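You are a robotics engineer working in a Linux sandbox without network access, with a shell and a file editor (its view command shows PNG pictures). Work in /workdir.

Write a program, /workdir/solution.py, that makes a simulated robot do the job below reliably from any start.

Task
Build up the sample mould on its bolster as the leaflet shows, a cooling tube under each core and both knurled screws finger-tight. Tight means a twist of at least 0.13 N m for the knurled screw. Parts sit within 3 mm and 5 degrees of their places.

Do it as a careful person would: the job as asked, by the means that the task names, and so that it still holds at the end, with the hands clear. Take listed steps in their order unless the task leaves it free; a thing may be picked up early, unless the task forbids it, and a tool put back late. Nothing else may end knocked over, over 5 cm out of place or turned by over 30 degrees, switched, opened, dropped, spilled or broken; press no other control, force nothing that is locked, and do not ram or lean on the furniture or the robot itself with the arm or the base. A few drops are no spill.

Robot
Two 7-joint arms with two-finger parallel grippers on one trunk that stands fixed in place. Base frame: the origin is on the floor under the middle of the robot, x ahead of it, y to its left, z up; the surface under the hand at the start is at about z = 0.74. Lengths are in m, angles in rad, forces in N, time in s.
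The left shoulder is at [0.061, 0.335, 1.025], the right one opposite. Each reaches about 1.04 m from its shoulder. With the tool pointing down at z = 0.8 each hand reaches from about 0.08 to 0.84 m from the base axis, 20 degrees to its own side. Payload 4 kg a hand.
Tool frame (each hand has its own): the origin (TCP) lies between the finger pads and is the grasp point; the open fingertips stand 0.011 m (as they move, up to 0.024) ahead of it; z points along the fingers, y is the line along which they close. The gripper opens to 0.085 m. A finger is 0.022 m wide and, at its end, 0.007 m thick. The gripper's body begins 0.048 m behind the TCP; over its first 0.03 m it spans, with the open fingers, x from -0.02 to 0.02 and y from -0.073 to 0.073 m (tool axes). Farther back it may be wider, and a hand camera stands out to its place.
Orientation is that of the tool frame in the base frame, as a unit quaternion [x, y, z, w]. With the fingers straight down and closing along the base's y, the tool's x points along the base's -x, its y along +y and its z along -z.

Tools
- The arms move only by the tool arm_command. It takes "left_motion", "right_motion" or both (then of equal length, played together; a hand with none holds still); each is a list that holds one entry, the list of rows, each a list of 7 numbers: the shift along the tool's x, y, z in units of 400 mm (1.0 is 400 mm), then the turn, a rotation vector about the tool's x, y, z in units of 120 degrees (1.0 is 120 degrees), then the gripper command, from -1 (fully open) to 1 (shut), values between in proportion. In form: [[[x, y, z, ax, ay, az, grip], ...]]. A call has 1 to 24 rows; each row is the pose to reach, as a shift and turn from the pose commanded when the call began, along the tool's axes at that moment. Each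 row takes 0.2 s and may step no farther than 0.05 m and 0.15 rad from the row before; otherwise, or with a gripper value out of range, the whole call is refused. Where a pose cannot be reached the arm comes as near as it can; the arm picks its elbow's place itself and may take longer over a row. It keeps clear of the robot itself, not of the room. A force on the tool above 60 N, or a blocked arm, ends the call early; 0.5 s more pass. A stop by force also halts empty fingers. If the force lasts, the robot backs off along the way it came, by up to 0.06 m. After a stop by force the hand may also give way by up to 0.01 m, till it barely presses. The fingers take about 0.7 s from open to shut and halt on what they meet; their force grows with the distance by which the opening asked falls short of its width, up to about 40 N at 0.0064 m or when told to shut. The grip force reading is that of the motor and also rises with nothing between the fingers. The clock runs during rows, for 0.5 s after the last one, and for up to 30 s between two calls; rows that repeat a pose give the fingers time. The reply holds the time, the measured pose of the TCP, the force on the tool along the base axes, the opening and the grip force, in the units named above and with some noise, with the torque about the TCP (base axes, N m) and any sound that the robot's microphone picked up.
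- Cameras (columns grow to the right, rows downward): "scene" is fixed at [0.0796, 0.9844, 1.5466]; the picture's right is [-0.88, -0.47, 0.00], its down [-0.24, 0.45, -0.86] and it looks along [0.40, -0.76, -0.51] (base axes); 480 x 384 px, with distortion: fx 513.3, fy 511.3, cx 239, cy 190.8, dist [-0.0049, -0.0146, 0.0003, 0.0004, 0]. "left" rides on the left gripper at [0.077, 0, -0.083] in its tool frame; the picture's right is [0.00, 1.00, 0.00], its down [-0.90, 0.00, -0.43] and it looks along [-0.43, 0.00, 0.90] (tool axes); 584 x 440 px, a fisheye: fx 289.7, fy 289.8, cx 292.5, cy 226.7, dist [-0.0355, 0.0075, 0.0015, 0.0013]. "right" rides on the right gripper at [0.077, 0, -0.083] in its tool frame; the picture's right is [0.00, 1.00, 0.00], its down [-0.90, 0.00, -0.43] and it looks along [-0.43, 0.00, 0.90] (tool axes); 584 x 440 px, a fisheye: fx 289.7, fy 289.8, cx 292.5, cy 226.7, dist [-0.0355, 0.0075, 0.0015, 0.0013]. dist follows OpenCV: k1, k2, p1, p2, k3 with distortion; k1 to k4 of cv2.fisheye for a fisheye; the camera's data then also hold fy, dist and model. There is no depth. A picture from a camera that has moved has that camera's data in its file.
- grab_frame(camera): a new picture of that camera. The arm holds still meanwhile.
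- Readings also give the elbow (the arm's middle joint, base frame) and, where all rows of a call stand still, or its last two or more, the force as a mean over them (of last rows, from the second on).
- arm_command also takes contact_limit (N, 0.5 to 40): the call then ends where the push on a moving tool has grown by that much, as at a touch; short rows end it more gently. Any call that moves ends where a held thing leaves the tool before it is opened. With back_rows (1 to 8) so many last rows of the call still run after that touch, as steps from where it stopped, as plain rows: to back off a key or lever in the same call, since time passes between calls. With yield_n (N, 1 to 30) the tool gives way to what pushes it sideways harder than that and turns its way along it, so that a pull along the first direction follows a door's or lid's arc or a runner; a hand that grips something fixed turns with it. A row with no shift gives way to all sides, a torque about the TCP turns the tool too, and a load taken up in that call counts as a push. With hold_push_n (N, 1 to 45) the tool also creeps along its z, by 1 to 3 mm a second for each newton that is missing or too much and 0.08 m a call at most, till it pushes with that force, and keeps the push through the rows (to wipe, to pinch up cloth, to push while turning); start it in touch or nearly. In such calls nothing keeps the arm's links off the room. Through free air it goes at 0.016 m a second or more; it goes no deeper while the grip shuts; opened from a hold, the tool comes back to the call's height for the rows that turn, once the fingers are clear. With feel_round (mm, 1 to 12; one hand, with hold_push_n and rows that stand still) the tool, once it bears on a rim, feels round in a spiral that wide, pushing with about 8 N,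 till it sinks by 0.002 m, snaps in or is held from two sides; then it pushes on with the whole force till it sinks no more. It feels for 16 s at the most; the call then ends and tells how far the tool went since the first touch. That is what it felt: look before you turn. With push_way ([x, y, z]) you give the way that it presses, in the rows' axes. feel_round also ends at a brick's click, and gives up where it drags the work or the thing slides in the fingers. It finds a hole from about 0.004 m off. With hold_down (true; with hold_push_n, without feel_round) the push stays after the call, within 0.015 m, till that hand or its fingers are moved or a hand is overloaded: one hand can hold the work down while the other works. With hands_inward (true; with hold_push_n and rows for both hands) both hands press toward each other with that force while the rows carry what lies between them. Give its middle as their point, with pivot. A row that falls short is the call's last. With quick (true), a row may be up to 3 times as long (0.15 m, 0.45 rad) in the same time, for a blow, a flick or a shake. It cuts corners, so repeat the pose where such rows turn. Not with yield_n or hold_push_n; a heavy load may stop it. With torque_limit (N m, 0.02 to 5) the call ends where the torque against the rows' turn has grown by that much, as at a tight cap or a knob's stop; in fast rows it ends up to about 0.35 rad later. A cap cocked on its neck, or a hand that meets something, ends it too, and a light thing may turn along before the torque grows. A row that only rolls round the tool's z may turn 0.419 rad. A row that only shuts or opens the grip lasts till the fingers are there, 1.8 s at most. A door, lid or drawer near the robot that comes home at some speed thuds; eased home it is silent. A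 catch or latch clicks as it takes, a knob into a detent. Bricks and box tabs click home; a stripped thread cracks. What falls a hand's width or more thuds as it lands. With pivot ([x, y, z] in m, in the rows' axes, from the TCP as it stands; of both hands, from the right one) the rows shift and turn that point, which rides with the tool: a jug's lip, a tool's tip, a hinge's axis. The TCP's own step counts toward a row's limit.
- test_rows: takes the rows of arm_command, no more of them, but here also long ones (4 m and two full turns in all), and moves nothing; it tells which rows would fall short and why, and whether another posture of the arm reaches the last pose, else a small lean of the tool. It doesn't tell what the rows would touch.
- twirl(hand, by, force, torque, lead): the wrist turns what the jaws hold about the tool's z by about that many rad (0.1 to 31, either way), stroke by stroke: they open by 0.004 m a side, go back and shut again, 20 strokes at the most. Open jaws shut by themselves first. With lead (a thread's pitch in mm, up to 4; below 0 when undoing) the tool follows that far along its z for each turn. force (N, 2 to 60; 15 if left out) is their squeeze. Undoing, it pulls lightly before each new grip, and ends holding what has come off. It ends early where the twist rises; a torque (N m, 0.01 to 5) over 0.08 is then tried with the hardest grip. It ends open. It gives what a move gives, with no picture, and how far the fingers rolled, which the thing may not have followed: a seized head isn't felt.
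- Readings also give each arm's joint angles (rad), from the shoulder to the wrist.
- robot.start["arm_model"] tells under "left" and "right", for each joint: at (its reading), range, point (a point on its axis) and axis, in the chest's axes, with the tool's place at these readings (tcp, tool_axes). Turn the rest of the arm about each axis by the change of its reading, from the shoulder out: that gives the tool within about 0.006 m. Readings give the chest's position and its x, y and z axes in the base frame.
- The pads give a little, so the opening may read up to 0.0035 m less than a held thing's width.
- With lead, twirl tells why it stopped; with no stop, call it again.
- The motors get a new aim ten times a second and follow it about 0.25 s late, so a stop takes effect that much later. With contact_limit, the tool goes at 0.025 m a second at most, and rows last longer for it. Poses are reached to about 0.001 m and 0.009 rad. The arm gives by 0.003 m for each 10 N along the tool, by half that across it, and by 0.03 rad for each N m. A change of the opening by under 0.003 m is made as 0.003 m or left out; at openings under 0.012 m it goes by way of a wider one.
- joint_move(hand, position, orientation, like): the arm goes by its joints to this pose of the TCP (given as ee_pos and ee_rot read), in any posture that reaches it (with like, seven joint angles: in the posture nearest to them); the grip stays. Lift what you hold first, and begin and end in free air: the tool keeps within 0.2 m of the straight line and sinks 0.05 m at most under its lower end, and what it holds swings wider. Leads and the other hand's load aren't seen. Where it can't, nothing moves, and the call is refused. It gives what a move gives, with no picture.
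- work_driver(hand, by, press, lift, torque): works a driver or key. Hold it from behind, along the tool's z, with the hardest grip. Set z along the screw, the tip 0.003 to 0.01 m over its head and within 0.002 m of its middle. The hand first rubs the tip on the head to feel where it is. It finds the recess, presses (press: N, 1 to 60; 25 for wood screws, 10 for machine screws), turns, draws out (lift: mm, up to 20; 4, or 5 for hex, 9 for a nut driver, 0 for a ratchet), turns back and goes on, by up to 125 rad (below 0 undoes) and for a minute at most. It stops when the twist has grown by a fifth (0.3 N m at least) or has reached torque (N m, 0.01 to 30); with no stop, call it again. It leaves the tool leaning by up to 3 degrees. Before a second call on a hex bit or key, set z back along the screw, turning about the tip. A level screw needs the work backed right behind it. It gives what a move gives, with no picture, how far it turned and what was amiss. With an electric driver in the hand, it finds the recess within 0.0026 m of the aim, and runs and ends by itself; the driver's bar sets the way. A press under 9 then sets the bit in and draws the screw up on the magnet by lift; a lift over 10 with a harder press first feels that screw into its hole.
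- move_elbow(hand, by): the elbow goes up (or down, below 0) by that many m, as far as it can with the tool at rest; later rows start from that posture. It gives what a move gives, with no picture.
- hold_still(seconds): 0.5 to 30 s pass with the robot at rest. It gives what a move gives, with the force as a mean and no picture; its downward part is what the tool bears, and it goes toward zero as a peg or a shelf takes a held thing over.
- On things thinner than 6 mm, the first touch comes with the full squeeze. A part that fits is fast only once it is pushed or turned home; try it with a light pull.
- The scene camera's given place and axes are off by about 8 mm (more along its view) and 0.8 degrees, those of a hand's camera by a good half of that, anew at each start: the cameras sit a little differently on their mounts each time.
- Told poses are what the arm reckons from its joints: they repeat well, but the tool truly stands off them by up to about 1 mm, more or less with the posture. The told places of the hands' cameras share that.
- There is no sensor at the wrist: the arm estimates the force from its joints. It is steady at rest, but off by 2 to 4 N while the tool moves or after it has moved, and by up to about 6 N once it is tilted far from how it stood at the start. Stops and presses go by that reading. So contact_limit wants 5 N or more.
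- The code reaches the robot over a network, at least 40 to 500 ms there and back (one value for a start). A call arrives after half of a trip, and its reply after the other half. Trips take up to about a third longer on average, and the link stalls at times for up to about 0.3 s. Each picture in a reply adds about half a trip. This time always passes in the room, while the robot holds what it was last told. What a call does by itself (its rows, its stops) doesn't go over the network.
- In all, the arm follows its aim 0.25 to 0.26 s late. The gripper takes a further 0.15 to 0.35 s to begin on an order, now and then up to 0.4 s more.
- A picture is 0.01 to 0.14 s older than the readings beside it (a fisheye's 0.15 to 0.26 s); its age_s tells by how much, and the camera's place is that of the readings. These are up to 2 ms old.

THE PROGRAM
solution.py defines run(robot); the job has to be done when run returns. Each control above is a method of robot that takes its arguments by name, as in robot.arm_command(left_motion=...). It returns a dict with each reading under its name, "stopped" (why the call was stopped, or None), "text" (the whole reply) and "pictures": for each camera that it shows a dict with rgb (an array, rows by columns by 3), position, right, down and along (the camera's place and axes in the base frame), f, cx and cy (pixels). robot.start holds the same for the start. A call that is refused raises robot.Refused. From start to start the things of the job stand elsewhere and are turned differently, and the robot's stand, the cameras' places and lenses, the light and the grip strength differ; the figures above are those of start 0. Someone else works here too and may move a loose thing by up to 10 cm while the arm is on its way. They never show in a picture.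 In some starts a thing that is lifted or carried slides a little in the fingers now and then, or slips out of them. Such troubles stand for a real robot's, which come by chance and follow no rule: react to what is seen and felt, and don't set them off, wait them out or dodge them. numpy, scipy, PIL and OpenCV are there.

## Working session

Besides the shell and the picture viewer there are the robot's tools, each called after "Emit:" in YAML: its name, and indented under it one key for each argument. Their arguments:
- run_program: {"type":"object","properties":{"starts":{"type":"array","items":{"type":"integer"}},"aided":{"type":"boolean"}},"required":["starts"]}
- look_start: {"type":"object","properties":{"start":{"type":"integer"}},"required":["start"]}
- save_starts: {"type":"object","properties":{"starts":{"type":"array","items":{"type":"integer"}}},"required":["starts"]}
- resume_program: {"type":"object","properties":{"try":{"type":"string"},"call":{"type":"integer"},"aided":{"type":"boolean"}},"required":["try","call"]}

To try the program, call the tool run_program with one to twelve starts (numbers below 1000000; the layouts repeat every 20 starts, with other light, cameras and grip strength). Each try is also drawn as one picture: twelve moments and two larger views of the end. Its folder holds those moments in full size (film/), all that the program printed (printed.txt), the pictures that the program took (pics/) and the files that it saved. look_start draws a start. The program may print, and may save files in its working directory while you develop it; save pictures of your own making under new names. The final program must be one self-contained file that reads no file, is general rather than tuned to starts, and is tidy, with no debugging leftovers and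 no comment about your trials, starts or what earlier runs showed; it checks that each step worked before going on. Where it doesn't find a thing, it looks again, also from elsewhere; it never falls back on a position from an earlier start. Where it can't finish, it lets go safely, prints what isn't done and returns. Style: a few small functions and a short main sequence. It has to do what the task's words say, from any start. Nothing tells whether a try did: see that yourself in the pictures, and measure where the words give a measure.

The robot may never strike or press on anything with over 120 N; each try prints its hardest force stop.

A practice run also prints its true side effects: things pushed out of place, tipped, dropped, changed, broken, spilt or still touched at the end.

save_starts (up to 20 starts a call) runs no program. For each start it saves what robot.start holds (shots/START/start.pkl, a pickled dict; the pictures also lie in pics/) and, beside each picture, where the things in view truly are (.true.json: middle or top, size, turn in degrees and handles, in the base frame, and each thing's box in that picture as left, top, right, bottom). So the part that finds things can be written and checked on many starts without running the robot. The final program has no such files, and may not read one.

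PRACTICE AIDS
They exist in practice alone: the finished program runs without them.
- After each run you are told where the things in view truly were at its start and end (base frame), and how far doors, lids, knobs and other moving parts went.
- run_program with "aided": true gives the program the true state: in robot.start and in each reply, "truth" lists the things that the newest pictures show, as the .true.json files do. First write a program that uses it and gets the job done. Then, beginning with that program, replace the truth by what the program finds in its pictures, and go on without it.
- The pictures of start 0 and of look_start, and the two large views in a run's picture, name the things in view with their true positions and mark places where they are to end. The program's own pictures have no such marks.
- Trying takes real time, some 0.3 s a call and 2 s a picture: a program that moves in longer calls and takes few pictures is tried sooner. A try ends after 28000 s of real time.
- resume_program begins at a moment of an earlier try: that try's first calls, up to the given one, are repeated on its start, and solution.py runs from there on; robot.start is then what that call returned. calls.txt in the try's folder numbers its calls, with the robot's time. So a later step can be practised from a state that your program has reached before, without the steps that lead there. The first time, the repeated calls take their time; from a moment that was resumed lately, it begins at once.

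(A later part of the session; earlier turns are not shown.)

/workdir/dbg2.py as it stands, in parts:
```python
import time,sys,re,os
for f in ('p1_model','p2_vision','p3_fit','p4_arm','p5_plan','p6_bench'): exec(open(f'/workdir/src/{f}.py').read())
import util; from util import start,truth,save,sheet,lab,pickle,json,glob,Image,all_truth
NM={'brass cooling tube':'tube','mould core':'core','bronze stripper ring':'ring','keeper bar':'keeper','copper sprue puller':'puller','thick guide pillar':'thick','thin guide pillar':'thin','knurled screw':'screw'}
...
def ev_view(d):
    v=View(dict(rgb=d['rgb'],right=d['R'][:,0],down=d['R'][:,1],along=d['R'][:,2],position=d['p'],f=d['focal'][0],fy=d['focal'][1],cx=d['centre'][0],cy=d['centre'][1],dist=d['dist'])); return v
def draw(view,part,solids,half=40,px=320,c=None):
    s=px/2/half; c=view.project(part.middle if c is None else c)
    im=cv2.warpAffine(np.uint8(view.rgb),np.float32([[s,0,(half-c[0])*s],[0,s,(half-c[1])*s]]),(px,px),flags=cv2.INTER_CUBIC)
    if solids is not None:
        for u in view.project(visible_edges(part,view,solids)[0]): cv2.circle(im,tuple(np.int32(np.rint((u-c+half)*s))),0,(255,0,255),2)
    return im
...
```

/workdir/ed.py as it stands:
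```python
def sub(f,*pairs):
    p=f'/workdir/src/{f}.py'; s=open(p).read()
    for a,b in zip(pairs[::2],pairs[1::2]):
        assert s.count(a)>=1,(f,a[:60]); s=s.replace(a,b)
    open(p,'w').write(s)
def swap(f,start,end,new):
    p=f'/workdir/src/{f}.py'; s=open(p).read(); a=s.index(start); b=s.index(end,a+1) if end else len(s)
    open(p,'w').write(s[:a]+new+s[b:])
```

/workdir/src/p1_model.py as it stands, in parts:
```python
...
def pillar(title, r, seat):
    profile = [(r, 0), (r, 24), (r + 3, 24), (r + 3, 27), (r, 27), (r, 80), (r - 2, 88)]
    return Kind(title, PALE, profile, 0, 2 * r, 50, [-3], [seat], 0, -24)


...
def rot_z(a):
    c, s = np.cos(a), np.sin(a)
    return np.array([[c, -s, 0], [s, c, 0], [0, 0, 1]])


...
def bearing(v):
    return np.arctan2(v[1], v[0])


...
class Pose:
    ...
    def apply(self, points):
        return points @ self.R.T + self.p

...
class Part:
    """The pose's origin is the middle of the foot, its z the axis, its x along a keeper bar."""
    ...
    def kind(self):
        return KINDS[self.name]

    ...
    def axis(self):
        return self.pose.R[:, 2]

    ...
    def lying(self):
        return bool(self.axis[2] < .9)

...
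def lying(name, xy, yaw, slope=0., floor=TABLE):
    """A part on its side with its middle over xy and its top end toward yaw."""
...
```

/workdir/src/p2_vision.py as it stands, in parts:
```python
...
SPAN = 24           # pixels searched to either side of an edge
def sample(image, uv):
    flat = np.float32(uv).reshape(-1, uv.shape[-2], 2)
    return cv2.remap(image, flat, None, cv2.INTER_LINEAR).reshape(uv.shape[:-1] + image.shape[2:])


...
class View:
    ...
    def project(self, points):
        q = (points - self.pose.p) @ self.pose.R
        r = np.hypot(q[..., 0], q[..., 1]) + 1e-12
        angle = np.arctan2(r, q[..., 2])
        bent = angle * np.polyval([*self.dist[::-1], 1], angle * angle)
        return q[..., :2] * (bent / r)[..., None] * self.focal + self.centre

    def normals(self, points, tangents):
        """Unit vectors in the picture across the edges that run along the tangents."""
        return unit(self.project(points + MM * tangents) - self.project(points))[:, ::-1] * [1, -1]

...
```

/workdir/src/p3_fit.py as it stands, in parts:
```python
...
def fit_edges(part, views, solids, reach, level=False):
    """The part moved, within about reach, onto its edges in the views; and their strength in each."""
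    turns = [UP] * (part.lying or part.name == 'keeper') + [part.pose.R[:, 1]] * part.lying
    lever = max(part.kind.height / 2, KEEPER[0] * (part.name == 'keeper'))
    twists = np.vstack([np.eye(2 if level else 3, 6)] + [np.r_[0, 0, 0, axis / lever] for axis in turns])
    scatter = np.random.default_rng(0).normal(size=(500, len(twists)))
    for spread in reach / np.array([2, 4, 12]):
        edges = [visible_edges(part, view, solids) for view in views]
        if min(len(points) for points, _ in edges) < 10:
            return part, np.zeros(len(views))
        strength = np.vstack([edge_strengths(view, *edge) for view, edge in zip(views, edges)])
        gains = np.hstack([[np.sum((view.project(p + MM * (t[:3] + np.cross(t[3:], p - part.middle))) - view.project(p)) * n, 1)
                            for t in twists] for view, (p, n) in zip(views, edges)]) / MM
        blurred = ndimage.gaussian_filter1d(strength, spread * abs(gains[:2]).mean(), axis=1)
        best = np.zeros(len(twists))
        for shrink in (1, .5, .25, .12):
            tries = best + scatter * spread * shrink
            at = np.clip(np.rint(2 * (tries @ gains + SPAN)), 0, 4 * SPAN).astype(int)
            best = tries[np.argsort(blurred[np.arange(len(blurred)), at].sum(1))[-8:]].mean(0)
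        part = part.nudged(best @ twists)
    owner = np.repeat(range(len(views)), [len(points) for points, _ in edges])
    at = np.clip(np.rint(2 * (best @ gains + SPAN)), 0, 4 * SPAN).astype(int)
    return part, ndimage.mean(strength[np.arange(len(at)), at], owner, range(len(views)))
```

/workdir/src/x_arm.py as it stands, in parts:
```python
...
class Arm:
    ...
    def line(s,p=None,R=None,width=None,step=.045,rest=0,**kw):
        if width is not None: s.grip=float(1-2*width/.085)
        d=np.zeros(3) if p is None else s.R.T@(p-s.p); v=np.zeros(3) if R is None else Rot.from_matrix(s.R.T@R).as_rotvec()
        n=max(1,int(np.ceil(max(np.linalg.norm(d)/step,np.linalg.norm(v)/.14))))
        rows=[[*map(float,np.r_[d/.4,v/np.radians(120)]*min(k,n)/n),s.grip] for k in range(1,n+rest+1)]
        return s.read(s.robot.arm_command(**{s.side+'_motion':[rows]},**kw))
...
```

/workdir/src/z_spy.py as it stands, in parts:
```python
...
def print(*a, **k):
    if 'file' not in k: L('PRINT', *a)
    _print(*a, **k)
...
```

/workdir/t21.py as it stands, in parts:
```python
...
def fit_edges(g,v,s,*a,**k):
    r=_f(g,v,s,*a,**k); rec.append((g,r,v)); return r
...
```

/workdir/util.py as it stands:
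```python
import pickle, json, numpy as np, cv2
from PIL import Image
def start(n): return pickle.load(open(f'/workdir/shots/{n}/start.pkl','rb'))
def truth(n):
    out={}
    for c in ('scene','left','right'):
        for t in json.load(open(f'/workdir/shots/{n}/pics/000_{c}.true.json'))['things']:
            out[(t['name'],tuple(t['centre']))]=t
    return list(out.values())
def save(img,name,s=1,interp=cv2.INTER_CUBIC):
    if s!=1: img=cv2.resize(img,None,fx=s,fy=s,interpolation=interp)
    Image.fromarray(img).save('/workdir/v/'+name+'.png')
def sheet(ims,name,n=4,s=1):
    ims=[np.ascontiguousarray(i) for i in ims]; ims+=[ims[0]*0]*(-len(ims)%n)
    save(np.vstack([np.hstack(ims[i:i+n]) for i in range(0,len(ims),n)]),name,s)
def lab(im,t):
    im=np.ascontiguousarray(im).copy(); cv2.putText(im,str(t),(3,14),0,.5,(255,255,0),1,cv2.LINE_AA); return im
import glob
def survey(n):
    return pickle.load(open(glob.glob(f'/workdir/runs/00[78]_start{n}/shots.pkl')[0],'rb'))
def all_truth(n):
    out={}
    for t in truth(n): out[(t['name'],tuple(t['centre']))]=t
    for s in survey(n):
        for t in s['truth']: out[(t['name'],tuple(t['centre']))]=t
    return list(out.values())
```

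View /workdir/v/a.png

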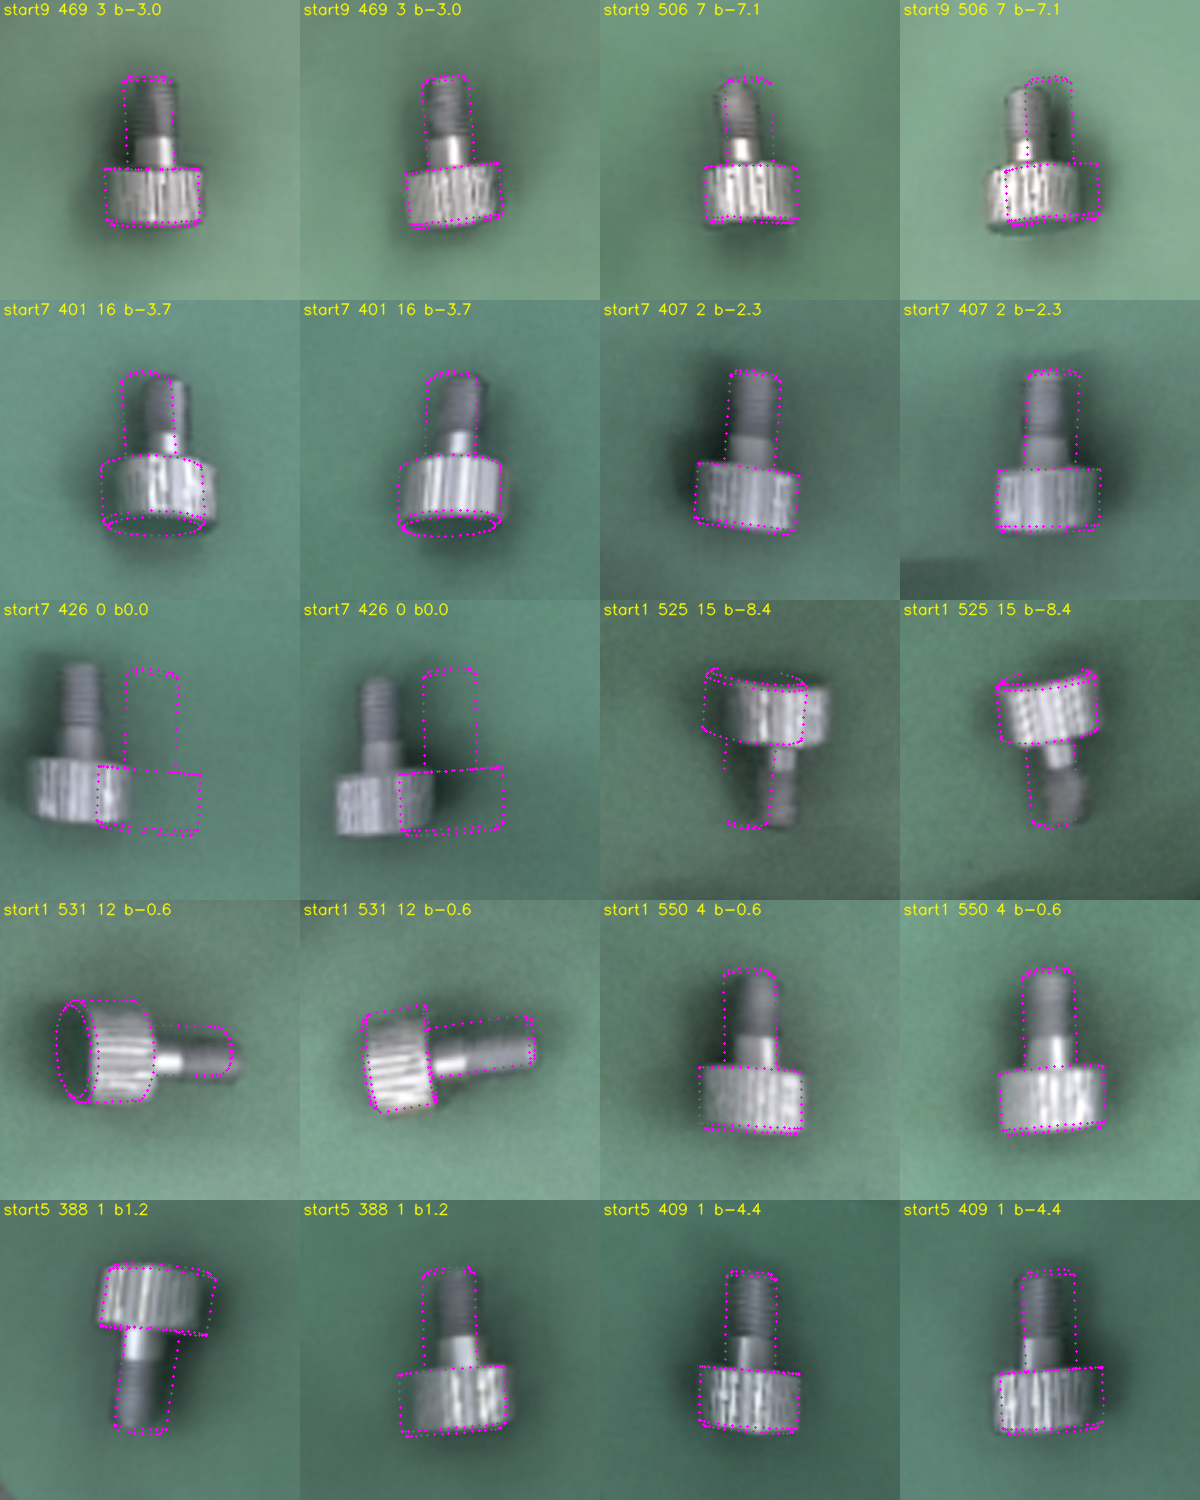

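```bash
cd /workdir && tail -5 runs/013_start0/calls.txt | cut -c1-400; grep -A12 REFUSED runs/013_start0/log.txt | cut -c1-160; tail -8 runs/013_start0/log.txt | cut -c1-160; grep -B4 REFUSED runs/013_start0/log.txt | cut -c1-200; ls runs/013_start0/pics | tail -4; cat runs/013_start0/pics/$(ls runs/013_start0/pics | grep -v true | grep json | tail -1)
```

```text
434 902.8 s grab_frame
435 905.2 s joint_move
436 906.7 s hold_still
437 907.1 s grab_frame
438 913.3 s joint_move
[438 913s] REFUSED joint_move it found no way there; nothing moved
[438 913s] Traceback (most recent call last):
  File "solution.py", line 1152, in run
    try: _run(_Spy(robot))
         ~~~~^^^^^^^^^^^^^
  File "solution.py", line 1078, in run
    part = install(bench, bench.seat(name, xy))
  File "solution.py", line 1049, in install
    move = next_move(bench, seat)
  File "solution.py", line 1019, in next_move
    views, part = inspect(bench, move.arm, move.part, bearing(move.pick.R[:, 0]))
                  ~~~~~~~^^^^^^^^^^^^^^^^^^^^^^^^^^^^^^^^^^^^^^^^^^^^^^^^^^^^^^^^
  File "solution.py", line 1118, in g
             ~~~~~~~~~~~~~~~~~~~^^^^^^
           ~~~~~~~~~~~~^^
Refused: it found no way there; nothing moved

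[427 892s]     arm_command r {'hold_push_n': 12, 'feel_round': 4} [656.8, -145.6, 817.8] F [0.1, 0.2, -1.8] w 0.0441 | stopped in row 1 (right hand): it sank and bears again, or i
[427 892s]         right joints allow a turn about the tool's z of: [4.712, -2.269] the right tool went since the first touch: [0.0005, -0.0004, -0.0283] stopped in row 1 (right hand): it sank and bea
[428 894s]     arm_command r {'contact_limit': 6} [656.9, -145.6, 817.8] F [0.8, 0.6, -0.9] w 0.0441 | stopped in row 2 (right hand): the force on the tool changed
[437 907s] inspect keeper shift [-0.6, 0.8, -1.2] slope 90.0 edges [0.6, 0.55] err [-1.2, 1.3, -1.2] tilt 0
[438 913s] REFUSED joint_move it found no way there; nothing moved
484_right.json
484_right.png
487_right.json
487_right.png
{"position": [0.7005, -0.1183, 0.9442], "right": [1.0, 0.0011, 0.0034], "down": [-0.0006, -0.9025, 0.4306], "along": [0.0034, -0.4306, -0.9025], "f": 289.7, "cx": 292.5, "cy": 226.7, "fy": 289.8, "dist": [-0.0355, 0.0075, 0.0015, 0.0013], "model": "fisheye", "age_s": 0.191}
```

```bash
cd /workdir && export OMP_NUM_THREADS=1 OPENBLAS_NUM_THREADS=1 && cat > t23.py <<'E'
from dbg2 import *
ims=[]
for run in sorted(glob.glob('runs/01[23]_start*')):
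    ev=[e for e in pickle.load(open(f'{run}/ev.pkl','rb')) if 'hand' not in e and e['part'][2][2,2]<.9]
    for e in ev:
        part=Part(e['part'][0],Pose(*e['part'][1:])); V=[ev_view(d) for d in e['views']]
        if len(V)<2: continue
        fits=[fit_lv for turn in (0,np.pi) for s in part.kind.rests for fit_lv in [(s,turn)+fit_edges(lying(part.name,part.middle,bearing(part.axis)+turn,np.radians(s)),V,e['solids'],.007,level=True)]]
        ts=[t for t in e['truth'] if NM.get(t['name'])==part.name and np.linalg.norm(t['centre']-part.middle)<.03]
        s,turn,p,ed=max(fits,key=lambda f:f[3].mean())
        print(run[5:],e['n'],part.name,'|',' '.join(f"{f[0]}/{f[1]:.0f}:{f[3].mean():.2f}({np.degrees(np.arcsin(f[2].axis[2])):.0f})" for f in fits),'| best',s,np.round(ed,2),[(np.round((p.middle-t['centre'])*1e3,1),t['tilt']) for t in ts])
E
python t23.py
```

```text
012_start12 367 screw | 0/0:0.48(16) 17/0:0.49(16) 0/3:0.31(-3) 17/3:0.31(25) | best 17 [0.5  0.48] []
012_start19 369 screw | 0/0:0.51(2) 17/0:0.54(3) 0/3:0.38(6) 17/3:0.37(6) | best 17 [0.52 0.55] []
012_start19 405 screw | 0/0:0.54(15) 17/0:0.56(16) 0/3:0.33(18) 17/3:0.37(-1) | best 17 [0.58 0.53] [(array([-0.9, -0.1,  0.2]), 73)]
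013_start1 525 screw | 0/0:0.49(22) 17/0:0.49(22) 0/3:0.34(-2) 17/3:0.37(54) | best 17 [0.5  0.48] []
013_start1 531 screw | 0/0:0.51(10) 17/0:0.51(11) 0/3:0.34(-17) 17/3:0.33(20) | best 17 [0.49 0.53] []
013_start1 550 screw | 0/0:0.54(3) 17/0:0.54(4) 0/3:0.36(7) 17/3:0.36(7) | best 17 [0.53 0.54] []
013_start1 639 screw | 0/0:0.49(17) 17/0:0.48(6) 0/3:0.31(3) 17/3:0.37(54) | best 0 [0.5  0.48] []
013_start2 398 screw | 0/0:0.49(14) 17/0:0.52(15) 0/3:0.38(5) 17/3:0.37(5) | best 17 [0.52 0.52] []
013_start2 471 screw | 0/0:0.50(3) 17/0:0.49(3) 0/3:0.29(-2) 17/3:0.31(33) | best 0 [0.53 0.47] []
013_start2 567 screw | 0/0:0.55(3) 17/0:0.54(4) 0/3:0.37(4) 17/3:0.36(41) | best 0 [0.55 0.54] []
013_start2 602 thin | -3/0:0.45(-4) -3/3:0.49(7) | best -3 [0.48 0.49] [(array([4. , 2.7, 0.1]), 93)]
013_start2 621 screw | 0/0:0.17(21) 17/0:0.17(2) 0/3:0.20(-27) 17/3:0.21(-8) | best 17 [0.22 0.2 ] []
013_start2 683 thin | -3/0:0.49(-4) -3/3:0.37(-7) | best -3 [0.5  0.48] [(array([1.3, 0.1, 0.1]), 93)]
013_start2 702 screw | 0/0:0.08(20) 17/0:0.08(12) 0/3:0.09(-1) 17/3:0.09(24) | best 0 [0.08 0.1 ] []
013_start4 260 tube | -2.5/0:0.62(-5) -2.5/3:0.55(4) | best -2.5 [0.61 0.62] [(array([0.8, 0.8, 0.1]), 93)]
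013_start4 329 tube | -2.5/0:0.61(-6) -2.5/3:0.55(1) | best -2.5 [0.6  0.61] [(array([0.6, 0.3, 0.1]), 93)]
013_start4 348 tube | -2.5/0:0.62(-11) -2.5/3:0.52(5) | best -2.5 [0.62 0.62] [(array([-0.2,  0.5,  0.1]), 93)]
013_start5 388 screw | 0/0:0.51(2) 17/0:0.51(3) 0/3:0.37(4) 17/3:0.37(3) | best 0 [0.53 0.49] []
013_start5 409 screw | 0/0:0.51(4) 17/0:0.54(1) 0/3:0.36(4) 17/3:0.36(7) | best 17 [0.56 0.52] []
013_start5 416 screw | 0/0:0.55(4) 17/0:0.55(4) 0/3:0.37(-3) 17/3:0.36(33) | best 17 [0.56 0.54] []
013_start5 436 screw | 0/0:0.50(4) 17/0:0.50(2) 0/3:0.37(-0) 17/3:0.37(-1) | best 0 [0.5  0.51] []
013_start6 524 screw | 0/0:0.49(1) 17/0:0.49(1) 0/3:0.30(-1) 17/3:0.36(29) | best 17 [0.51 0.47] []
013_start6 593 screw | 0/0:0.49(16) 17/0:0.50(17) 0/3:0.32(-4) 17/3:0.35(32) | best 17 [0.53 0.46] []
013_start7 401 screw | 0/0:0.47(4) 17/0:0.49(15) 0/3:0.36(-2) 17/3:0.31(21) | best 17 [0.51 0.48] []
013_start7 407 screw | 0/0:0.54(2) 17/0:0.55(2) 0/3:0.38(6) 17/3:0.38(8) | best 17 [0.55 0.56] []
013_start7 426 screw | 0/0:0.35(-0) 17/0:0.34(-0) 0/3:0.23(5) 17/3:0.32(11) | best 0 [0.32 0.38] []
013_start7 488 screw | 0/0:0.54(-0) 17/0:0.56(-1) 0/3:0.36(10) 17/3:0.36(10) | best 17 [0.53 0.59] []
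013_start7 521 screw | 0/0:0.47(3) 17/0:0.48(4) 0/3:0.37(-1) 17/3:0.30(39) | best 17 [0.46 0.5 ] []
013_start7 565 screw | 0/0:0.46(4) 17/0:0.48(15) 0/3:0.37(-1) 17/3:0.32(22) | best 17 [0.49 0.46] []
013_start9 469 screw | 0/0:0.50(3) 17/0:0.50(2) 0/3:0.34(2) 17/3:0.33(32) | best 0 [0.49 0.52] []
013_start9 506 screw | 0/0:0.49(6) 17/0:0.51(14) 0/3:0.34(30) 17/3:0.35(34) | best 17 [0.46 0.56] [(array([3.7, 2.1, 0.2]), 73)]
013_start9 568 screw | 0/0:0.49(10) 17/0:0.51(14) 0/3:0.34(31) 17/3:0.34(44) | best 17 [0.47 0.55] [(array([3.8, 2.3, 0.2]), 73)]
013_start9 630 screw | 0/0:0.51(9) 17/0:0.51(10) 0/3:0.35(34) 17/3:0.33(14) | best 17 [0.48 0.54] [(array([3.7, 3.2, 0.2]), 73)]
```

```bash
cd /workdir && export OMP_NUM_THREADS=1 OPENBLAS_NUM_THREADS=1 && cat > t24.py <<'E'
from dbg2 import *
import dbg2
EV=[]
for run in sorted(glob.glob('runs/01[23]_start*')):
    for e in pickle.load(open(f'{run}/ev.pkl','rb')):
        if 'hand' not in e and len(e['views'])==2 and e['found'] and e['part'][2][2,2]<.9: e['run']=run[9:]; e['V']=[ev_view(d) for d in e['views']]; EV.append(e)
def mk(wl,wc,sig,k):
    def edge_strengths(view, points, normals):
        lines = view.project(points)[:, None] + np.arange(-SPAN, SPAN + .1, .5)[:, None] * normals[:, None]
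        log=np.log(sample(view.rgb, lines) + 20)
        lum=ndimage.gaussian_filter1d(log.mean(-1), 1.6, axis=1, order=1)*np.sqrt(3)*wl
        ch=np.linalg.norm(ndimage.gaussian_filter1d(log-log.mean(-1,keepdims=True), sig, axis=1, order=1),axis=-1)*wc
        change=np.hypot(lum,ch)
        return change / (change + k)
    return edge_strengths
rows=[[] for e in EV]
for par in [(1,1,1.6,.05),(.7,4,2.5,.05),(.4,6,2.5,.05)]:
    dbg2.edge_strengths=mk(*par)
    for e,row in zip(EV,rows):
        part=Part(e['part'][0],Pose(*e['part'][1:])); V=e['V']
        fits=[fit_edges(lying(part.name,part.middle,bearing(part.axis)+turn,np.radians(s)),V,e['solids'],.007,level=True) for turn in (0,np.pi) for s in part.kind.rests]
        sc=[f[1].mean() for f in fits]; p,ed=fits[np.argmax(sc)]; h=len(sc)//2
        ts=[t for t in e['truth'] if NM.get(t['name'])==part.name and np.linalg.norm(t['centre']-part.middle)<.03]
        row.append((p,f"{max(sc[:h]):.2f}/{max(sc[h:]):.2f} s{np.degrees(np.arcsin(p.axis[2])):3.0f} {np.round((p.middle-part.middle)[:2]*1e3).astype(int) if not ts else np.round((p.middle-ts[0]['centre'])[:2]*1e3,1)}"))
for e,row in zip(EV,rows): print(e['run'],e['n'],e['part'][0],' | '.join(r[1] for r in row))
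ims=[draw(v,row[k][0],e['solids'],half=42,px=200) for e,row in list(zip(EV,rows))[2::4] for k in range(3) for v in e['V']]
sheet(ims,'a',6)
E
python t24.py
```

```text
start12 367 screw 0.49/0.31 s 16 [1 0] | 0.51/0.32 s 15 [ 0 -1] | 0.54/0.34 s  4 [ 2 -2]
start19 369 screw 0.54/0.38 s  3 [1 1] | 0.56/0.38 s  1 [1 1] | 0.57/0.39 s  1 [1 1]
start19 405 screw 0.56/0.37 s 16 [-0.9 -0.1] | 0.56/0.35 s 15 [-0.8 -0.3] | 0.56/0.33 s 15 [-0.8 -0.3]
start1 525 screw 0.49/0.37 s 22 [ 1 -2] | 0.51/0.32 s 16 [-1 -3] | 0.53/0.31 s 17 [-1 -3]
start1 531 screw 0.51/0.34 s 11 [2 1] | 0.50/0.35 s 11 [1 1] | 0.52/0.34 s  9 [0 1]
start1 550 screw 0.54/0.36 s  4 [-1 -3] | 0.54/0.36 s  4 [-2 -3] | 0.55/0.37 s  2 [-2 -3]
start1 639 screw 0.49/0.37 s 17 [ 1 -1] | 0.51/0.36 s 16 [ 0 -3] | 0.53/0.32 s 16 [ 0 -3]
start2 398 screw 0.52/0.38 s 15 [-1 -2] | 0.52/0.37 s 14 [-1 -2] | 0.53/0.37 s 14 [-1 -3]
start2 471 screw 0.50/0.31 s  3 [1 1] | 0.55/0.39 s  3 [-2  2] | 0.58/0.41 s  4 [-2  2]
start2 567 screw 0.55/0.37 s  3 [2 0] | 0.58/0.39 s  5 [0 1] | 0.59/0.40 s  3 [0 1]
start2 602 thin 0.45/0.49 s  7 [4.  2.7] | 0.50/0.50 s  8 [2.1 1.4] | 0.51/0.51 s  8 [2.1 1.3]
start2 683 thin 0.49/0.37 s -4 [1.3 0.1] | 0.50/0.40 s -3 [1.5 0.2] | 0.50/0.41 s -3 [1.6 0.3]
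start4 260 tube 0.62/0.55 s -5 [0.8 0.8] | 0.78/0.73 s -7 [0.2 0.9] | 0.83/0.78 s -7 [0.1 0.9]
start4 329 tube 0.61/0.55 s -6 [0.6 0.3] | 0.77/0.73 s -6 [0.7 0.2] | 0.81/0.78 s -6 [0.3 0.3]
start4 348 tube 0.62/0.52 s-11 [-0.2  0.5] | 0.78/0.68 s -9 [-0.2  0.7] | 0.82/0.72 s -9 [-0.2  0.7]
start5 388 screw 0.51/0.37 s  2 [ 3 -2] | 0.54/0.36 s  2 [1 0] | 0.55/0.37 s  2 [1 0]
start5 409 screw 0.54/0.36 s  1 [ 4 -2] | 0.56/0.37 s  2 [3 0] | 0.58/0.38 s  2 [ 3 -1]
start5 416 screw 0.55/0.37 s  4 [ 2 -2] | 0.53/0.34 s 17 [1 0] | 0.56/0.32 s 16 [0 0]
start5 436 screw 0.50/0.37 s  4 [ 0 -5] | 0.55/0.37 s  3 [-1 -3] | 0.57/0.40 s  2 [-1 -3]
start6 524 screw 0.49/0.36 s  1 [2 1] | 0.53/0.39 s  1 [-1  1] | 0.55/0.40 s  1 [-1  1]
start6 593 screw 0.50/0.35 s 17 [0 3] | 0.51/0.34 s 16 [-1  1] | 0.53/0.33 s  4 [0 0]
start7 401 screw 0.49/0.36 s 15 [ 0 -1] | 0.53/0.32 s 17 [-1  0] | 0.55/0.32 s 16 [-1  0]
start7 407 screw 0.55/0.38 s  2 [ 0 -1] | 0.56/0.36 s -1 [1 0] | 0.55/0.35 s -1 [ 1 -1]
start7 488 screw 0.56/0.36 s -1 [0 0] | 0.56/0.35 s  0 [-1 -1] | 0.57/0.39 s  0 [ 0 -1]
start7 521 screw 0.48/0.37 s  4 [ 0 -4] | 0.53/0.34 s 17 [-1  0] | 0.55/0.33 s 16 [-1  0]
start7 565 screw 0.48/0.37 s 15 [-1  0] | 0.46/0.32 s  8 [-2  0] | 0.53/0.33 s 17 [-2  1]
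start9 469 screw 0.50/0.34 s  3 [2 3] | 0.54/0.35 s  3 [0 2] | 0.55/0.36 s  2 [0 2]
start9 506 screw 0.51/0.35 s 14 [3.7 2.1] | 0.54/0.34 s 16 [1.6 1. ] | 0.56/0.33 s  6 [0.9 2.4]
start9 568 screw 0.51/0.34 s 14 [3.8 2.3] | 0.52/0.34 s 16 [1.6 1.2] | 0.53/0.33 s 17 [1.7 0.9]
start9 630 screw 0.51/0.35 s 10 [3.7 3.2] | 0.52/0.33 s  5 [1.3 2.5] | 0.55/0.32 s  6 [1.4 2.3]
```

View /workdir/v/a.png

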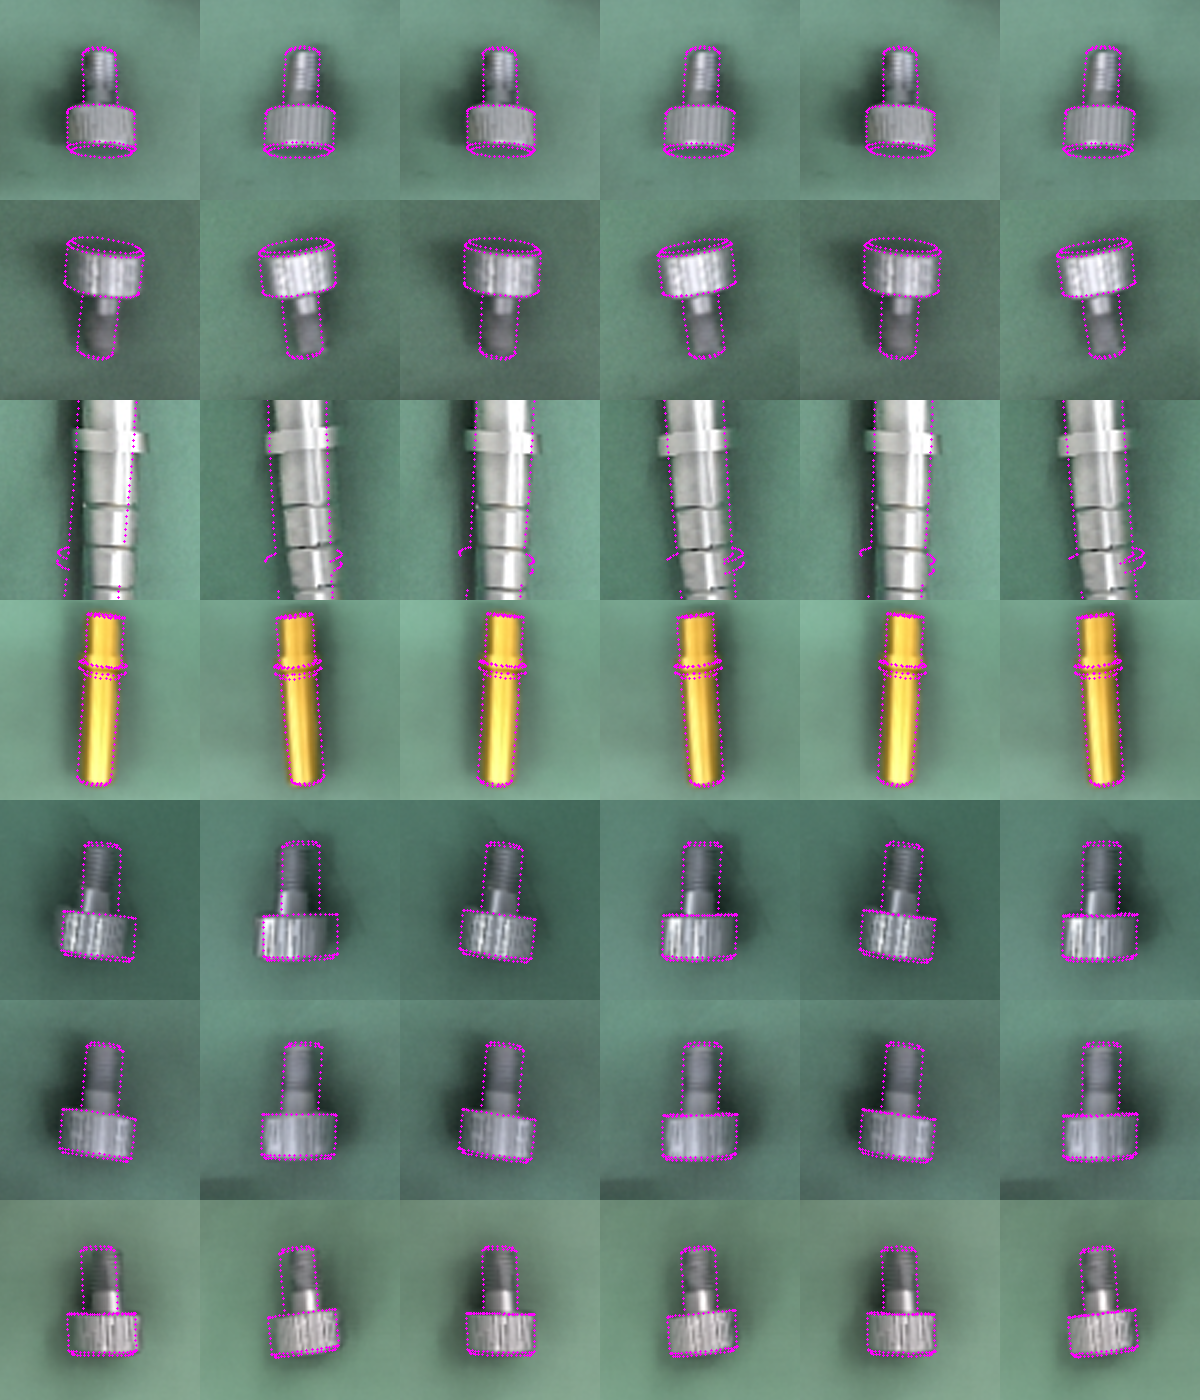

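```bash
cd /workdir && export OMP_NUM_THREADS=1 OPENBLAS_NUM_THREADS=1 && cat > t25.py <<'E'
from dbg2 import *
ims=[]
ev=[e for e in pickle.load(open('runs/013_start2/ev.pkl','rb')) if e['n']==683 and 'hand' not in e][0]
part=Part('thin',Pose(*ev['found'])); V=[ev_view(d) for d in ev['views']]
p,ed=fit_edges(lying('thin',part.middle,bearing(part.axis),np.radians(-3)),V,ev['solids'],.004,level=True)
for v in V:
    h=np.arange(-5,95,.1)*1e-3; y=np.arange(-15,15,.1)*1e-3
    pts=p.pose.apply(np.stack([np.full((len(y),len(h)),.008),*np.meshgrid(h,y)[::-1]],-1))
    im=np.uint8(sample(v.rgb,v.project(pts)))
    for k in range(0,91,5): cv2.line(im,(50+10*k,0),(50+10*k,20 if k%10==0 else 10),(255,255,0)); 
    ims.append(im)
    prof=im[130:170].mean((0,2)); from scipy.signal import find_peaks
    print(np.round(h[find_peaks(-prof,prominence=12)[0]]*1e3,1))
sheet(ims,'a',1)
E
python t25.py
```

```text
[24.6 44.9 57.8 69.2 88.6]
[22.9 30.2 45.1 57.2 69.  88.3]
```

View /workdir/v/a.png

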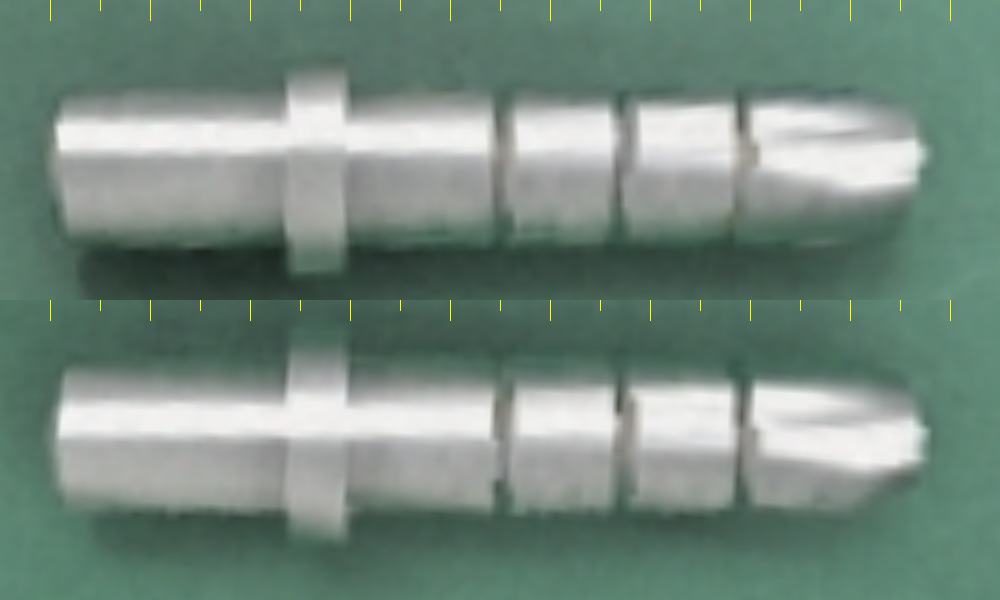

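```bash
cd /workdir && export OMP_NUM_THREADS=1 OPENBLAS_NUM_THREADS=1 && cp -r src src_v1 && python - <<'E'
from ed import *
sub('p1_model',"""    profile = [(r, 0), (r, 24), (r + 3, 24), (r + 3, 27), (r, 27), (r, 80), (r - 2, 88)]
""","""    grooves = [(r, h) for h in (44.4, 46.2, 56.4, 58.2, 68.4, 70.2)]
    profile = [(r, 0), (r, 24), (r + 3, 24), (r + 3, 30), (r, 30), *grooves, (r, 78), (r - 2.5, 88)]
""")
sub('p3_fit',"[part.pose.R[:, 1]] * part.lying","[part.pose.R[:, 1]] * (part.lying and not level)")
E
cat > t26.py <<'E'
from dbg2 import *
import dbg2,collections
EV=[]
for run in sorted(glob.glob('runs/01[23]_start*')):
    for e in pickle.load(open(f'{run}/ev.pkl','rb')):
        if 'hand' not in e and len(e['views'])==2 and e['found'] and e['part'][2][2,2]>.9:
            part=Part(e['part'][0],Pose(*e['part'][1:]))
            ts=[t for t in e['truth'] if NM.get(t['name'])==part.name and np.linalg.norm(t['centre']-part.middle)<.015]
            if ts: EV.append((part,[ev_view(d) for d in e['views']],e['solids'],ts[0]))
def mk(wl,wc,sig,k):
    def edge_strengths(view, points, normals):
        lines = view.project(points)[:, None] + np.arange(-SPAN, SPAN + .1, .5)[:, None] * normals[:, None]
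        log=np.log(sample(view.rgb, lines) + 20)
        lum=ndimage.gaussian_filter1d(log.mean(-1), 1.6, axis=1, order=1)*np.sqrt(3)*wl
        ch=np.linalg.norm(ndimage.gaussian_filter1d(log-log.mean(-1,keepdims=True), sig, axis=1, order=1),axis=-1)*wc
        change=np.hypot(lum,ch)
        return change / (change + k)
    return edge_strengths
par=eval(sys.argv[1]); dbg2.edge_strengths=mk(*par); R=collections.defaultdict(list)
for part,V,S,t in EV:
    p,ed=fit_edges(part,V,S,.007); seated=part.pose.p[2]>.76
    q=Part(part.name,Pose(part.pose.p+(rot_z(len(R[part.name,seated]))@(.035,0,0) if part.name!='keeper' else part.pose.R[:,1]*.06),part.pose.R))
    R[part.name,seated].append([*(p.middle-t['centre'])*1e3,ed.min(),fit_edges(q,V,S,.007)[1].min()])
print(par)
for k,r in sorted(R.items()):
    r=np.array(r); h=np.hypot(r[:,0],r[:,1]); print(f"{k[0]:7}{k[1]:2} n{len(r):3} xy {np.median(h):.1f} max {h.max():.1f} z {r[:,2].mean():.1f}±{r[:,2].std():.1f} true {r[:,3].min():.2f}..{np.median(r[:,3]):.2f} off {np.median(r[:,4]):.2f}..{r[:,4].max():.2f}")
E
(python t26.py "(1,1,1.6,.05)" > /tmp/a.txt &  python t26.py "(.8,4,2.5,.05)" > /tmp/b.txt; wait); paste /tmp/a.txt <(cut -c15- /tmp/b.txt)
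```

```text
(1, 1, 1.6, 0.05)	
core    0 n 41 xy 0.7 max 2.3 z -1.1±0.6 true 0.49..0.59 off 0.16..0.39	
core    1 n 40 xy 0.9 max 2.1 z -0.3±0.4 true 0.43..0.49 off 0.14..0.22	
keeper  0 n 22 xy 1.0 max 2.0 z 0.2±0.4 true 0.51..0.56 off 0.17..0.41	
keeper  1 n 18 xy 1.3 max 2.3 z -0.6±0.6 true 0.55..0.58 off 0.25..0.31	
puller  0 n 11 xy 1.1 max 2.3 z 0.4±0.6 true 0.61..0.63 off 0.22..0.30	
puller  1 n 10 xy 1.1 max 2.0 z 0.7±0.4 true 0.61..0.66 off 0.16..0.30	
ring    0 n  6 xy 1.6 max 2.4 z -0.6±0.3 true 0.71..0.73 off 0.17..0.26	
ring    1 n  4 xy 1.3 max 1.7 z -0.5±0.2 true 0.72..0.73 off 0.16..0.30	
screw   1 n  1 xy 1.4 max 1.4 z 0.8±0.0 true 0.75..0.75 off 0.57..0.57	
thick   0 n  7 xy 0.9 max 1.2 z 0.5±0.4 true 0.48..0.49 off 0.16..0.24	
thick   1 n  1 xy 0.4 max 0.4 z 0.1±0.0 true 0.46..0.46 off 0.16..0.16	
thin    0 n  2 xy 1.8 max 2.1 z -0.1±0.5 true 0.57..0.57 off 0.17..0.22	
thin    1 n  1 xy 1.3 max 1.3 z -0.2±0.0 true 0.58..0.58 off 0.20..0.20	
tube    0 n 48 xy 0.9 max 2.1 z -0.4±1.1 true 0.63..0.68 off 0.13..0.47	
tube    1 n 47 xy 0.7 max 2.2 z 0.2±0.8 true 0.59..0.63 off 0.19..0.31	bash:  4449 Killed                     python t26.py "(.8,4,2.5,.05)" > /tmp/b.txt
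```

```bash
cd /workdir && export OMP_NUM_THREADS=1 OPENBLAS_NUM_THREADS=1 && free -g | head -2; sed -i 's/\[ev_view(d) for d in e\[.views.\]\],e/e["views"],e/; s/^    p,ed=fit_edges(part,V,S,.007)/    V=[ev_view(d) for d in V]; p,ed=fit_edges(part,V,S,.007)/' t26.py && python t26.py "(.8,4,2.5,.05)"
```

```text
               total        used        free      shared  buff/cache   available
Mem:               3           0           3           0           0           3
(0.8, 4, 2.5, 0.05)
core    0 n 41 xy 0.7 max 2.3 z -0.5±0.6 true 0.57..0.63 off 0.18..0.35
core    1 n 40 xy 0.9 max 2.1 z -0.3±0.4 true 0.40..0.46 off 0.15..0.25
keeper  0 n 22 xy 1.0 max 1.8 z -0.1±0.3 true 0.60..0.63 off 0.19..0.30
keeper  1 n 18 xy 1.2 max 2.3 z -0.6±0.5 true 0.52..0.56 off 0.25..0.30
puller  0 n 11 xy 1.0 max 2.5 z 0.2±0.4 true 0.73..0.75 off 0.23..0.34
puller  1 n 10 xy 1.2 max 2.1 z 0.1±0.4 true 0.72..0.79 off 0.17..0.32
ring    0 n  6 xy 1.6 max 2.3 z -0.3±0.4 true 0.83..0.84 off 0.22..0.33
ring    1 n  4 xy 1.3 max 1.7 z 0.4±0.7 true 0.80..0.80 off 0.19..0.32
screw   1 n  1 xy 1.4 max 1.4 z 0.9±0.0 true 0.72..0.72 off 0.74..0.74
thick   0 n  7 xy 1.0 max 1.2 z 0.3±0.5 true 0.54..0.54 off 0.19..0.28
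thick   1 n  1 xy 0.3 max 0.3 z 0.2±0.0 true 0.45..0.45 off 0.17..0.17
thin    0 n  2 xy 1.8 max 2.2 z -0.0±0.4 true 0.59..0.60 off 0.20..0.24
thin    1 n  1 xy 1.4 max 1.4 z -0.2±0.0 true 0.55..0.55 off 0.19..0.19
tube    0 n 48 xy 0.9 max 2.1 z -0.4±1.3 true 0.75..0.79 off 0.16..0.52
tube    1 n 47 xy 1.1 max 2.8 z -0.3±2.0 true 0.74..0.77 off 0.20..0.28
```

```bash
cd /workdir && export OMP_NUM_THREADS=1 OPENBLAS_NUM_THREADS=1 && (python t26.py "(.9,3,1.6,.05)" > /tmp/a.txt &) ; sed -i 's/for par in .*/for par in [(1,1,1.6,.05),(.9,3,1.6,.05),(.8,4,2.5,.05)]:/; s/f"{max(sc\[:h\]):.2f}\/{max(sc\[h:\]):.2f} s/f"{np.round(sc,2)} s/' t24.py && python t24.py | cut -c1-170; sleep 45; cat /tmp/a.txt
```

```text
start12 367 screw [0.46 0.49 0.29 0.32] s 17 [1 1] | [0.5  0.52 0.3  0.32] s 17 [0 0] | [0.5  0.52 0.29 0.32] s 17 [ 0 -1]
start19 369 screw [0.54 0.43 0.29 0.34] s  0 [2 0] | [0.58 0.45 0.29 0.37] s  0 [1 1] | [0.58 0.46 0.38 0.38] s  0 [1 1]
start19 405 screw [0.53 0.55 0.36 0.36] s 17 [-1.1 -0. ] | [0.55 0.58 0.35 0.36] s 17 [-1.2 -0.3] | [0.55 0.57 0.34 0.35] s 17 [-1.1 -0.2]
start1 525 screw [0.49 0.49 0.33 0.31] s 17 [ 0 -2] | [0.5  0.52 0.35 0.33] s 17 [ 0 -2] | [0.5  0.52 0.35 0.33] s 17 [-1 -3]
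start1 531 screw [0.47 0.47 0.32 0.33] s 17 [1 2] | [0.5  0.49 0.34 0.35] s  0 [1 0] | [0.5  0.48 0.33 0.34] s  0 [1 0]
start1 550 screw [0.54 0.45 0.36 0.34] s  0 [-1 -3] | [0.57 0.47 0.38 0.36] s  0 [-1 -4] | [0.57 0.47 0.38 0.36] s  0 [-1 -3]
start1 639 screw [0.49 0.5  0.32 0.3 ] s 17 [ 0 -2] | [0.51 0.53 0.32 0.33] s 17 [ 0 -3] | [0.51 0.53 0.33 0.33] s 17 [ 0 -3]
start2 398 screw [0.46 0.52 0.37 0.33] s 17 [-1 -2] | [0.48 0.53 0.39 0.36] s 17 [-1 -2] | [0.48 0.53 0.38 0.34] s 17 [-1 -2]
start2 471 screw [0.49 0.43 0.3  0.3 ] s  0 [0 1] | [0.57 0.48 0.31 0.34] s  0 [-2  1] | [0.57 0.49 0.3  0.34] s  0 [-2  1]
start2 567 screw [0.54 0.45 0.38 0.37] s  0 [2 0] | [0.59 0.5  0.39 0.4 ] s  0 [0 1] | [0.59 0.5  0.39 0.4 ] s  0 [0 1]
start2 602 thin [0.51 0.4 ] s -3 [3.8 2.1] | [0.57 0.41] s -3 [1.6 1.1] | [0.56 0.4 ] s -3 [2. 1.]
start2 683 thin [0.54 0.4 ] s -3 [1.3 0. ] | [0.55 0.41] s -3 [1.3 0.1] | [0.55 0.4 ] s -3 [ 1.2 -0. ]
start4 260 tube [0.61 0.55] s -2 [0.8 0.7] | [0.76 0.71] s -2 [0.7 0.8] | [0.77 0.73] s -2 [-0.3  0.9]
start4 329 tube [0.61 0.54] s -2 [0.8 0.2] | [0.76 0.71] s -2 [0.8 0.2] | [0.77 0.73] s -2 [0.5 0.2]
start4 348 tube [0.55 0.47] s -2 [0.8 0.8] | [0.71 0.61] s -2 [0.9 0.8] | [0.73 0.64] s -2 [-1.2  0.6]
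start5 388 screw [0.51 0.42 0.37 0.33] s  0 [ 3 -2] | [0.53 0.44 0.38 0.34] s  0 [ 1 -1] | [0.54 0.45 0.36 0.34] s  0 [1 0]
start5 409 screw [0.5  0.4  0.37 0.34] s  0 [1 2] | [0.57 0.44 0.38 0.37] s  0 [3 0] | [0.58 0.44 0.37 0.37] s  0 [3 0]
start5 416 screw [0.54 0.54 0.32 0.33] s  0 [ 1 -3] | [0.55 0.56 0.34 0.34] s 17 [1 0] | [0.55 0.56 0.33 0.33] s 17 [1 0]
start5 436 screw [0.51 0.4  0.37 0.35] s  0 [ 0 -4] | [0.56 0.43 0.39 0.37] s  0 [-1 -3] | [0.56 0.45 0.38 0.38] s  0 [-2 -3]
start6 524 screw [0.49 0.44 0.29 0.36] s  0 [2 1] | [0.54 0.47 0.39 0.39] s  0 [-1  1] | [0.55 0.47 0.4  0.39] s  0 [-1  1]
start6 593 screw [0.48 0.5  0.3  0.32] s 17 [0 3] | [0.52 0.52 0.3  0.33] s 17 [0 3] | [0.51 0.52 0.38 0.35] s 17 [0 2]
start7 401 screw [0.47 0.5  0.33 0.32] s 17 [ 0 -1] | [0.48 0.54 0.35 0.31] s 17 [-1  0] | [0.48 0.55 0.33 0.31] s 17 [-1  0]
start7 407 screw [0.54 0.4  0.37 0.33] s  0 [ 1 -1] | [0.56 0.43 0.38 0.36] s  0 [ 1 -1] | [0.56 0.43 0.37 0.37] s  0 [ 1 -1]
start7 488 screw [0.54 0.42 0.35 0.32] s  0 [ 0 -1] | [0.57 0.44 0.36 0.37] s  0 [ 0 -1] | [0.57 0.45 0.35 0.37] s  0 [ 0 -1]
start7 521 screw [0.47 0.52 0.37 0.31] s 17 [ 0 -1] | [0.48 0.54 0.37 0.32] s 17 [0 0] | [0.47 0.55 0.35 0.31] s 17 [-1  0]
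start7 565 screw [0.47 0.5  0.34 0.31] s 17 [-1  1] | [0.47 0.52 0.34 0.33] s 17 [-1  1] | [0.46 0.52 0.32 0.33] s 17 [-2  1]
start9 469 screw [0.5  0.44 0.37 0.33] s  0 [2 3] | [0.55 0.45 0.38 0.34] s  0 [1 2] | [0.56 0.46 0.37 0.34] s  0 [0 2]
start9 506 screw [0.49 0.5  0.33 0.32] s 17 [3.7 1.8] | [0.51 0.54 0.36 0.34] s 17 [2.7 1.3] | [0.52 0.55 0.35 0.33] s 17 [1.6 1. ]
start9 568 screw [0.48 0.5  0.34 0.33] s 17 [4.2 2.2] | [0.5  0.53 0.35 0.34] s 17 [2.8 1.3] | [0.51 0.54 0.35 0.35] s 17 [1.7 1. ]
start9 630 screw [0.49 0.52 0.34 0.33] s 17 [4.2 2. ] | [0.51 0.54 0.36 0.34] s 17 [3.1 1.7] | [0.52 0.55 0.36 0.34] s 17 [1.9 1. ]
(0.9, 3, 1.6, 0.05)
core    0 n 41 xy 0.8 max 2.3 z -0.7±0.6 true 0.56..0.63 off 0.19..0.37
core    1 n 40 xy 1.0 max 2.2 z -0.3±0.4 true 0.43..0.49 off 0.16..0.25
keeper  0 n 22 xy 1.0 max 1.9 z -0.1±0.4 true 0.59..0.62 off 0.20..0.30
keeper  1 n 18 xy 1.3 max 2.3 z -0.6±0.5 true 0.54..0.57 off 0.26..0.32
puller  0 n 11 xy 1.1 max 2.4 z 0.3±0.4 true 0.73..0.74 off 0.24..0.34
puller  1 n 10 xy 1.1 max 2.0 z 0.2±0.4 true 0.71..0.77 off 0.19..0.32
ring    0 n  6 xy 1.6 max 2.2 z 0.1±0.6 true 0.83..0.83 off 0.21..0.31
ring    1 n  4 xy 1.3 max 1.7 z 0.3±0.5 true 0.80..0.80 off 0.20..0.32
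screw   1 n  1 xy 1.5 max 1.5 z 1.0±0.0 true 0.74..0.74 off 0.69..0.69
thick   0 n  7 xy 1.0 max 1.3 z 0.6±0.5 true 0.53..0.54 off 0.20..0.28
thick   1 n  1 xy 0.3 max 0.3 z 0.1±0.0 true 0.46..0.46 off 0.17..0.17
thin    0 n  2 xy 1.7 max 2.1 z 0.3±0.1 true 0.59..0.61 off 0.21..0.24
thin    1 n  1 xy 1.4 max 1.4 z -0.2±0.0 true 0.57..0.57 off 0.19..0.19
tube    0 n 48 xy 0.9 max 2.1 z 0.1±0.8 true 0.73..0.78 off 0.18..0.52
tube    1 n 47 xy 0.9 max 3.0 z 0.7±1.4 true 0.71..0.75 off 0.21..0.33
```

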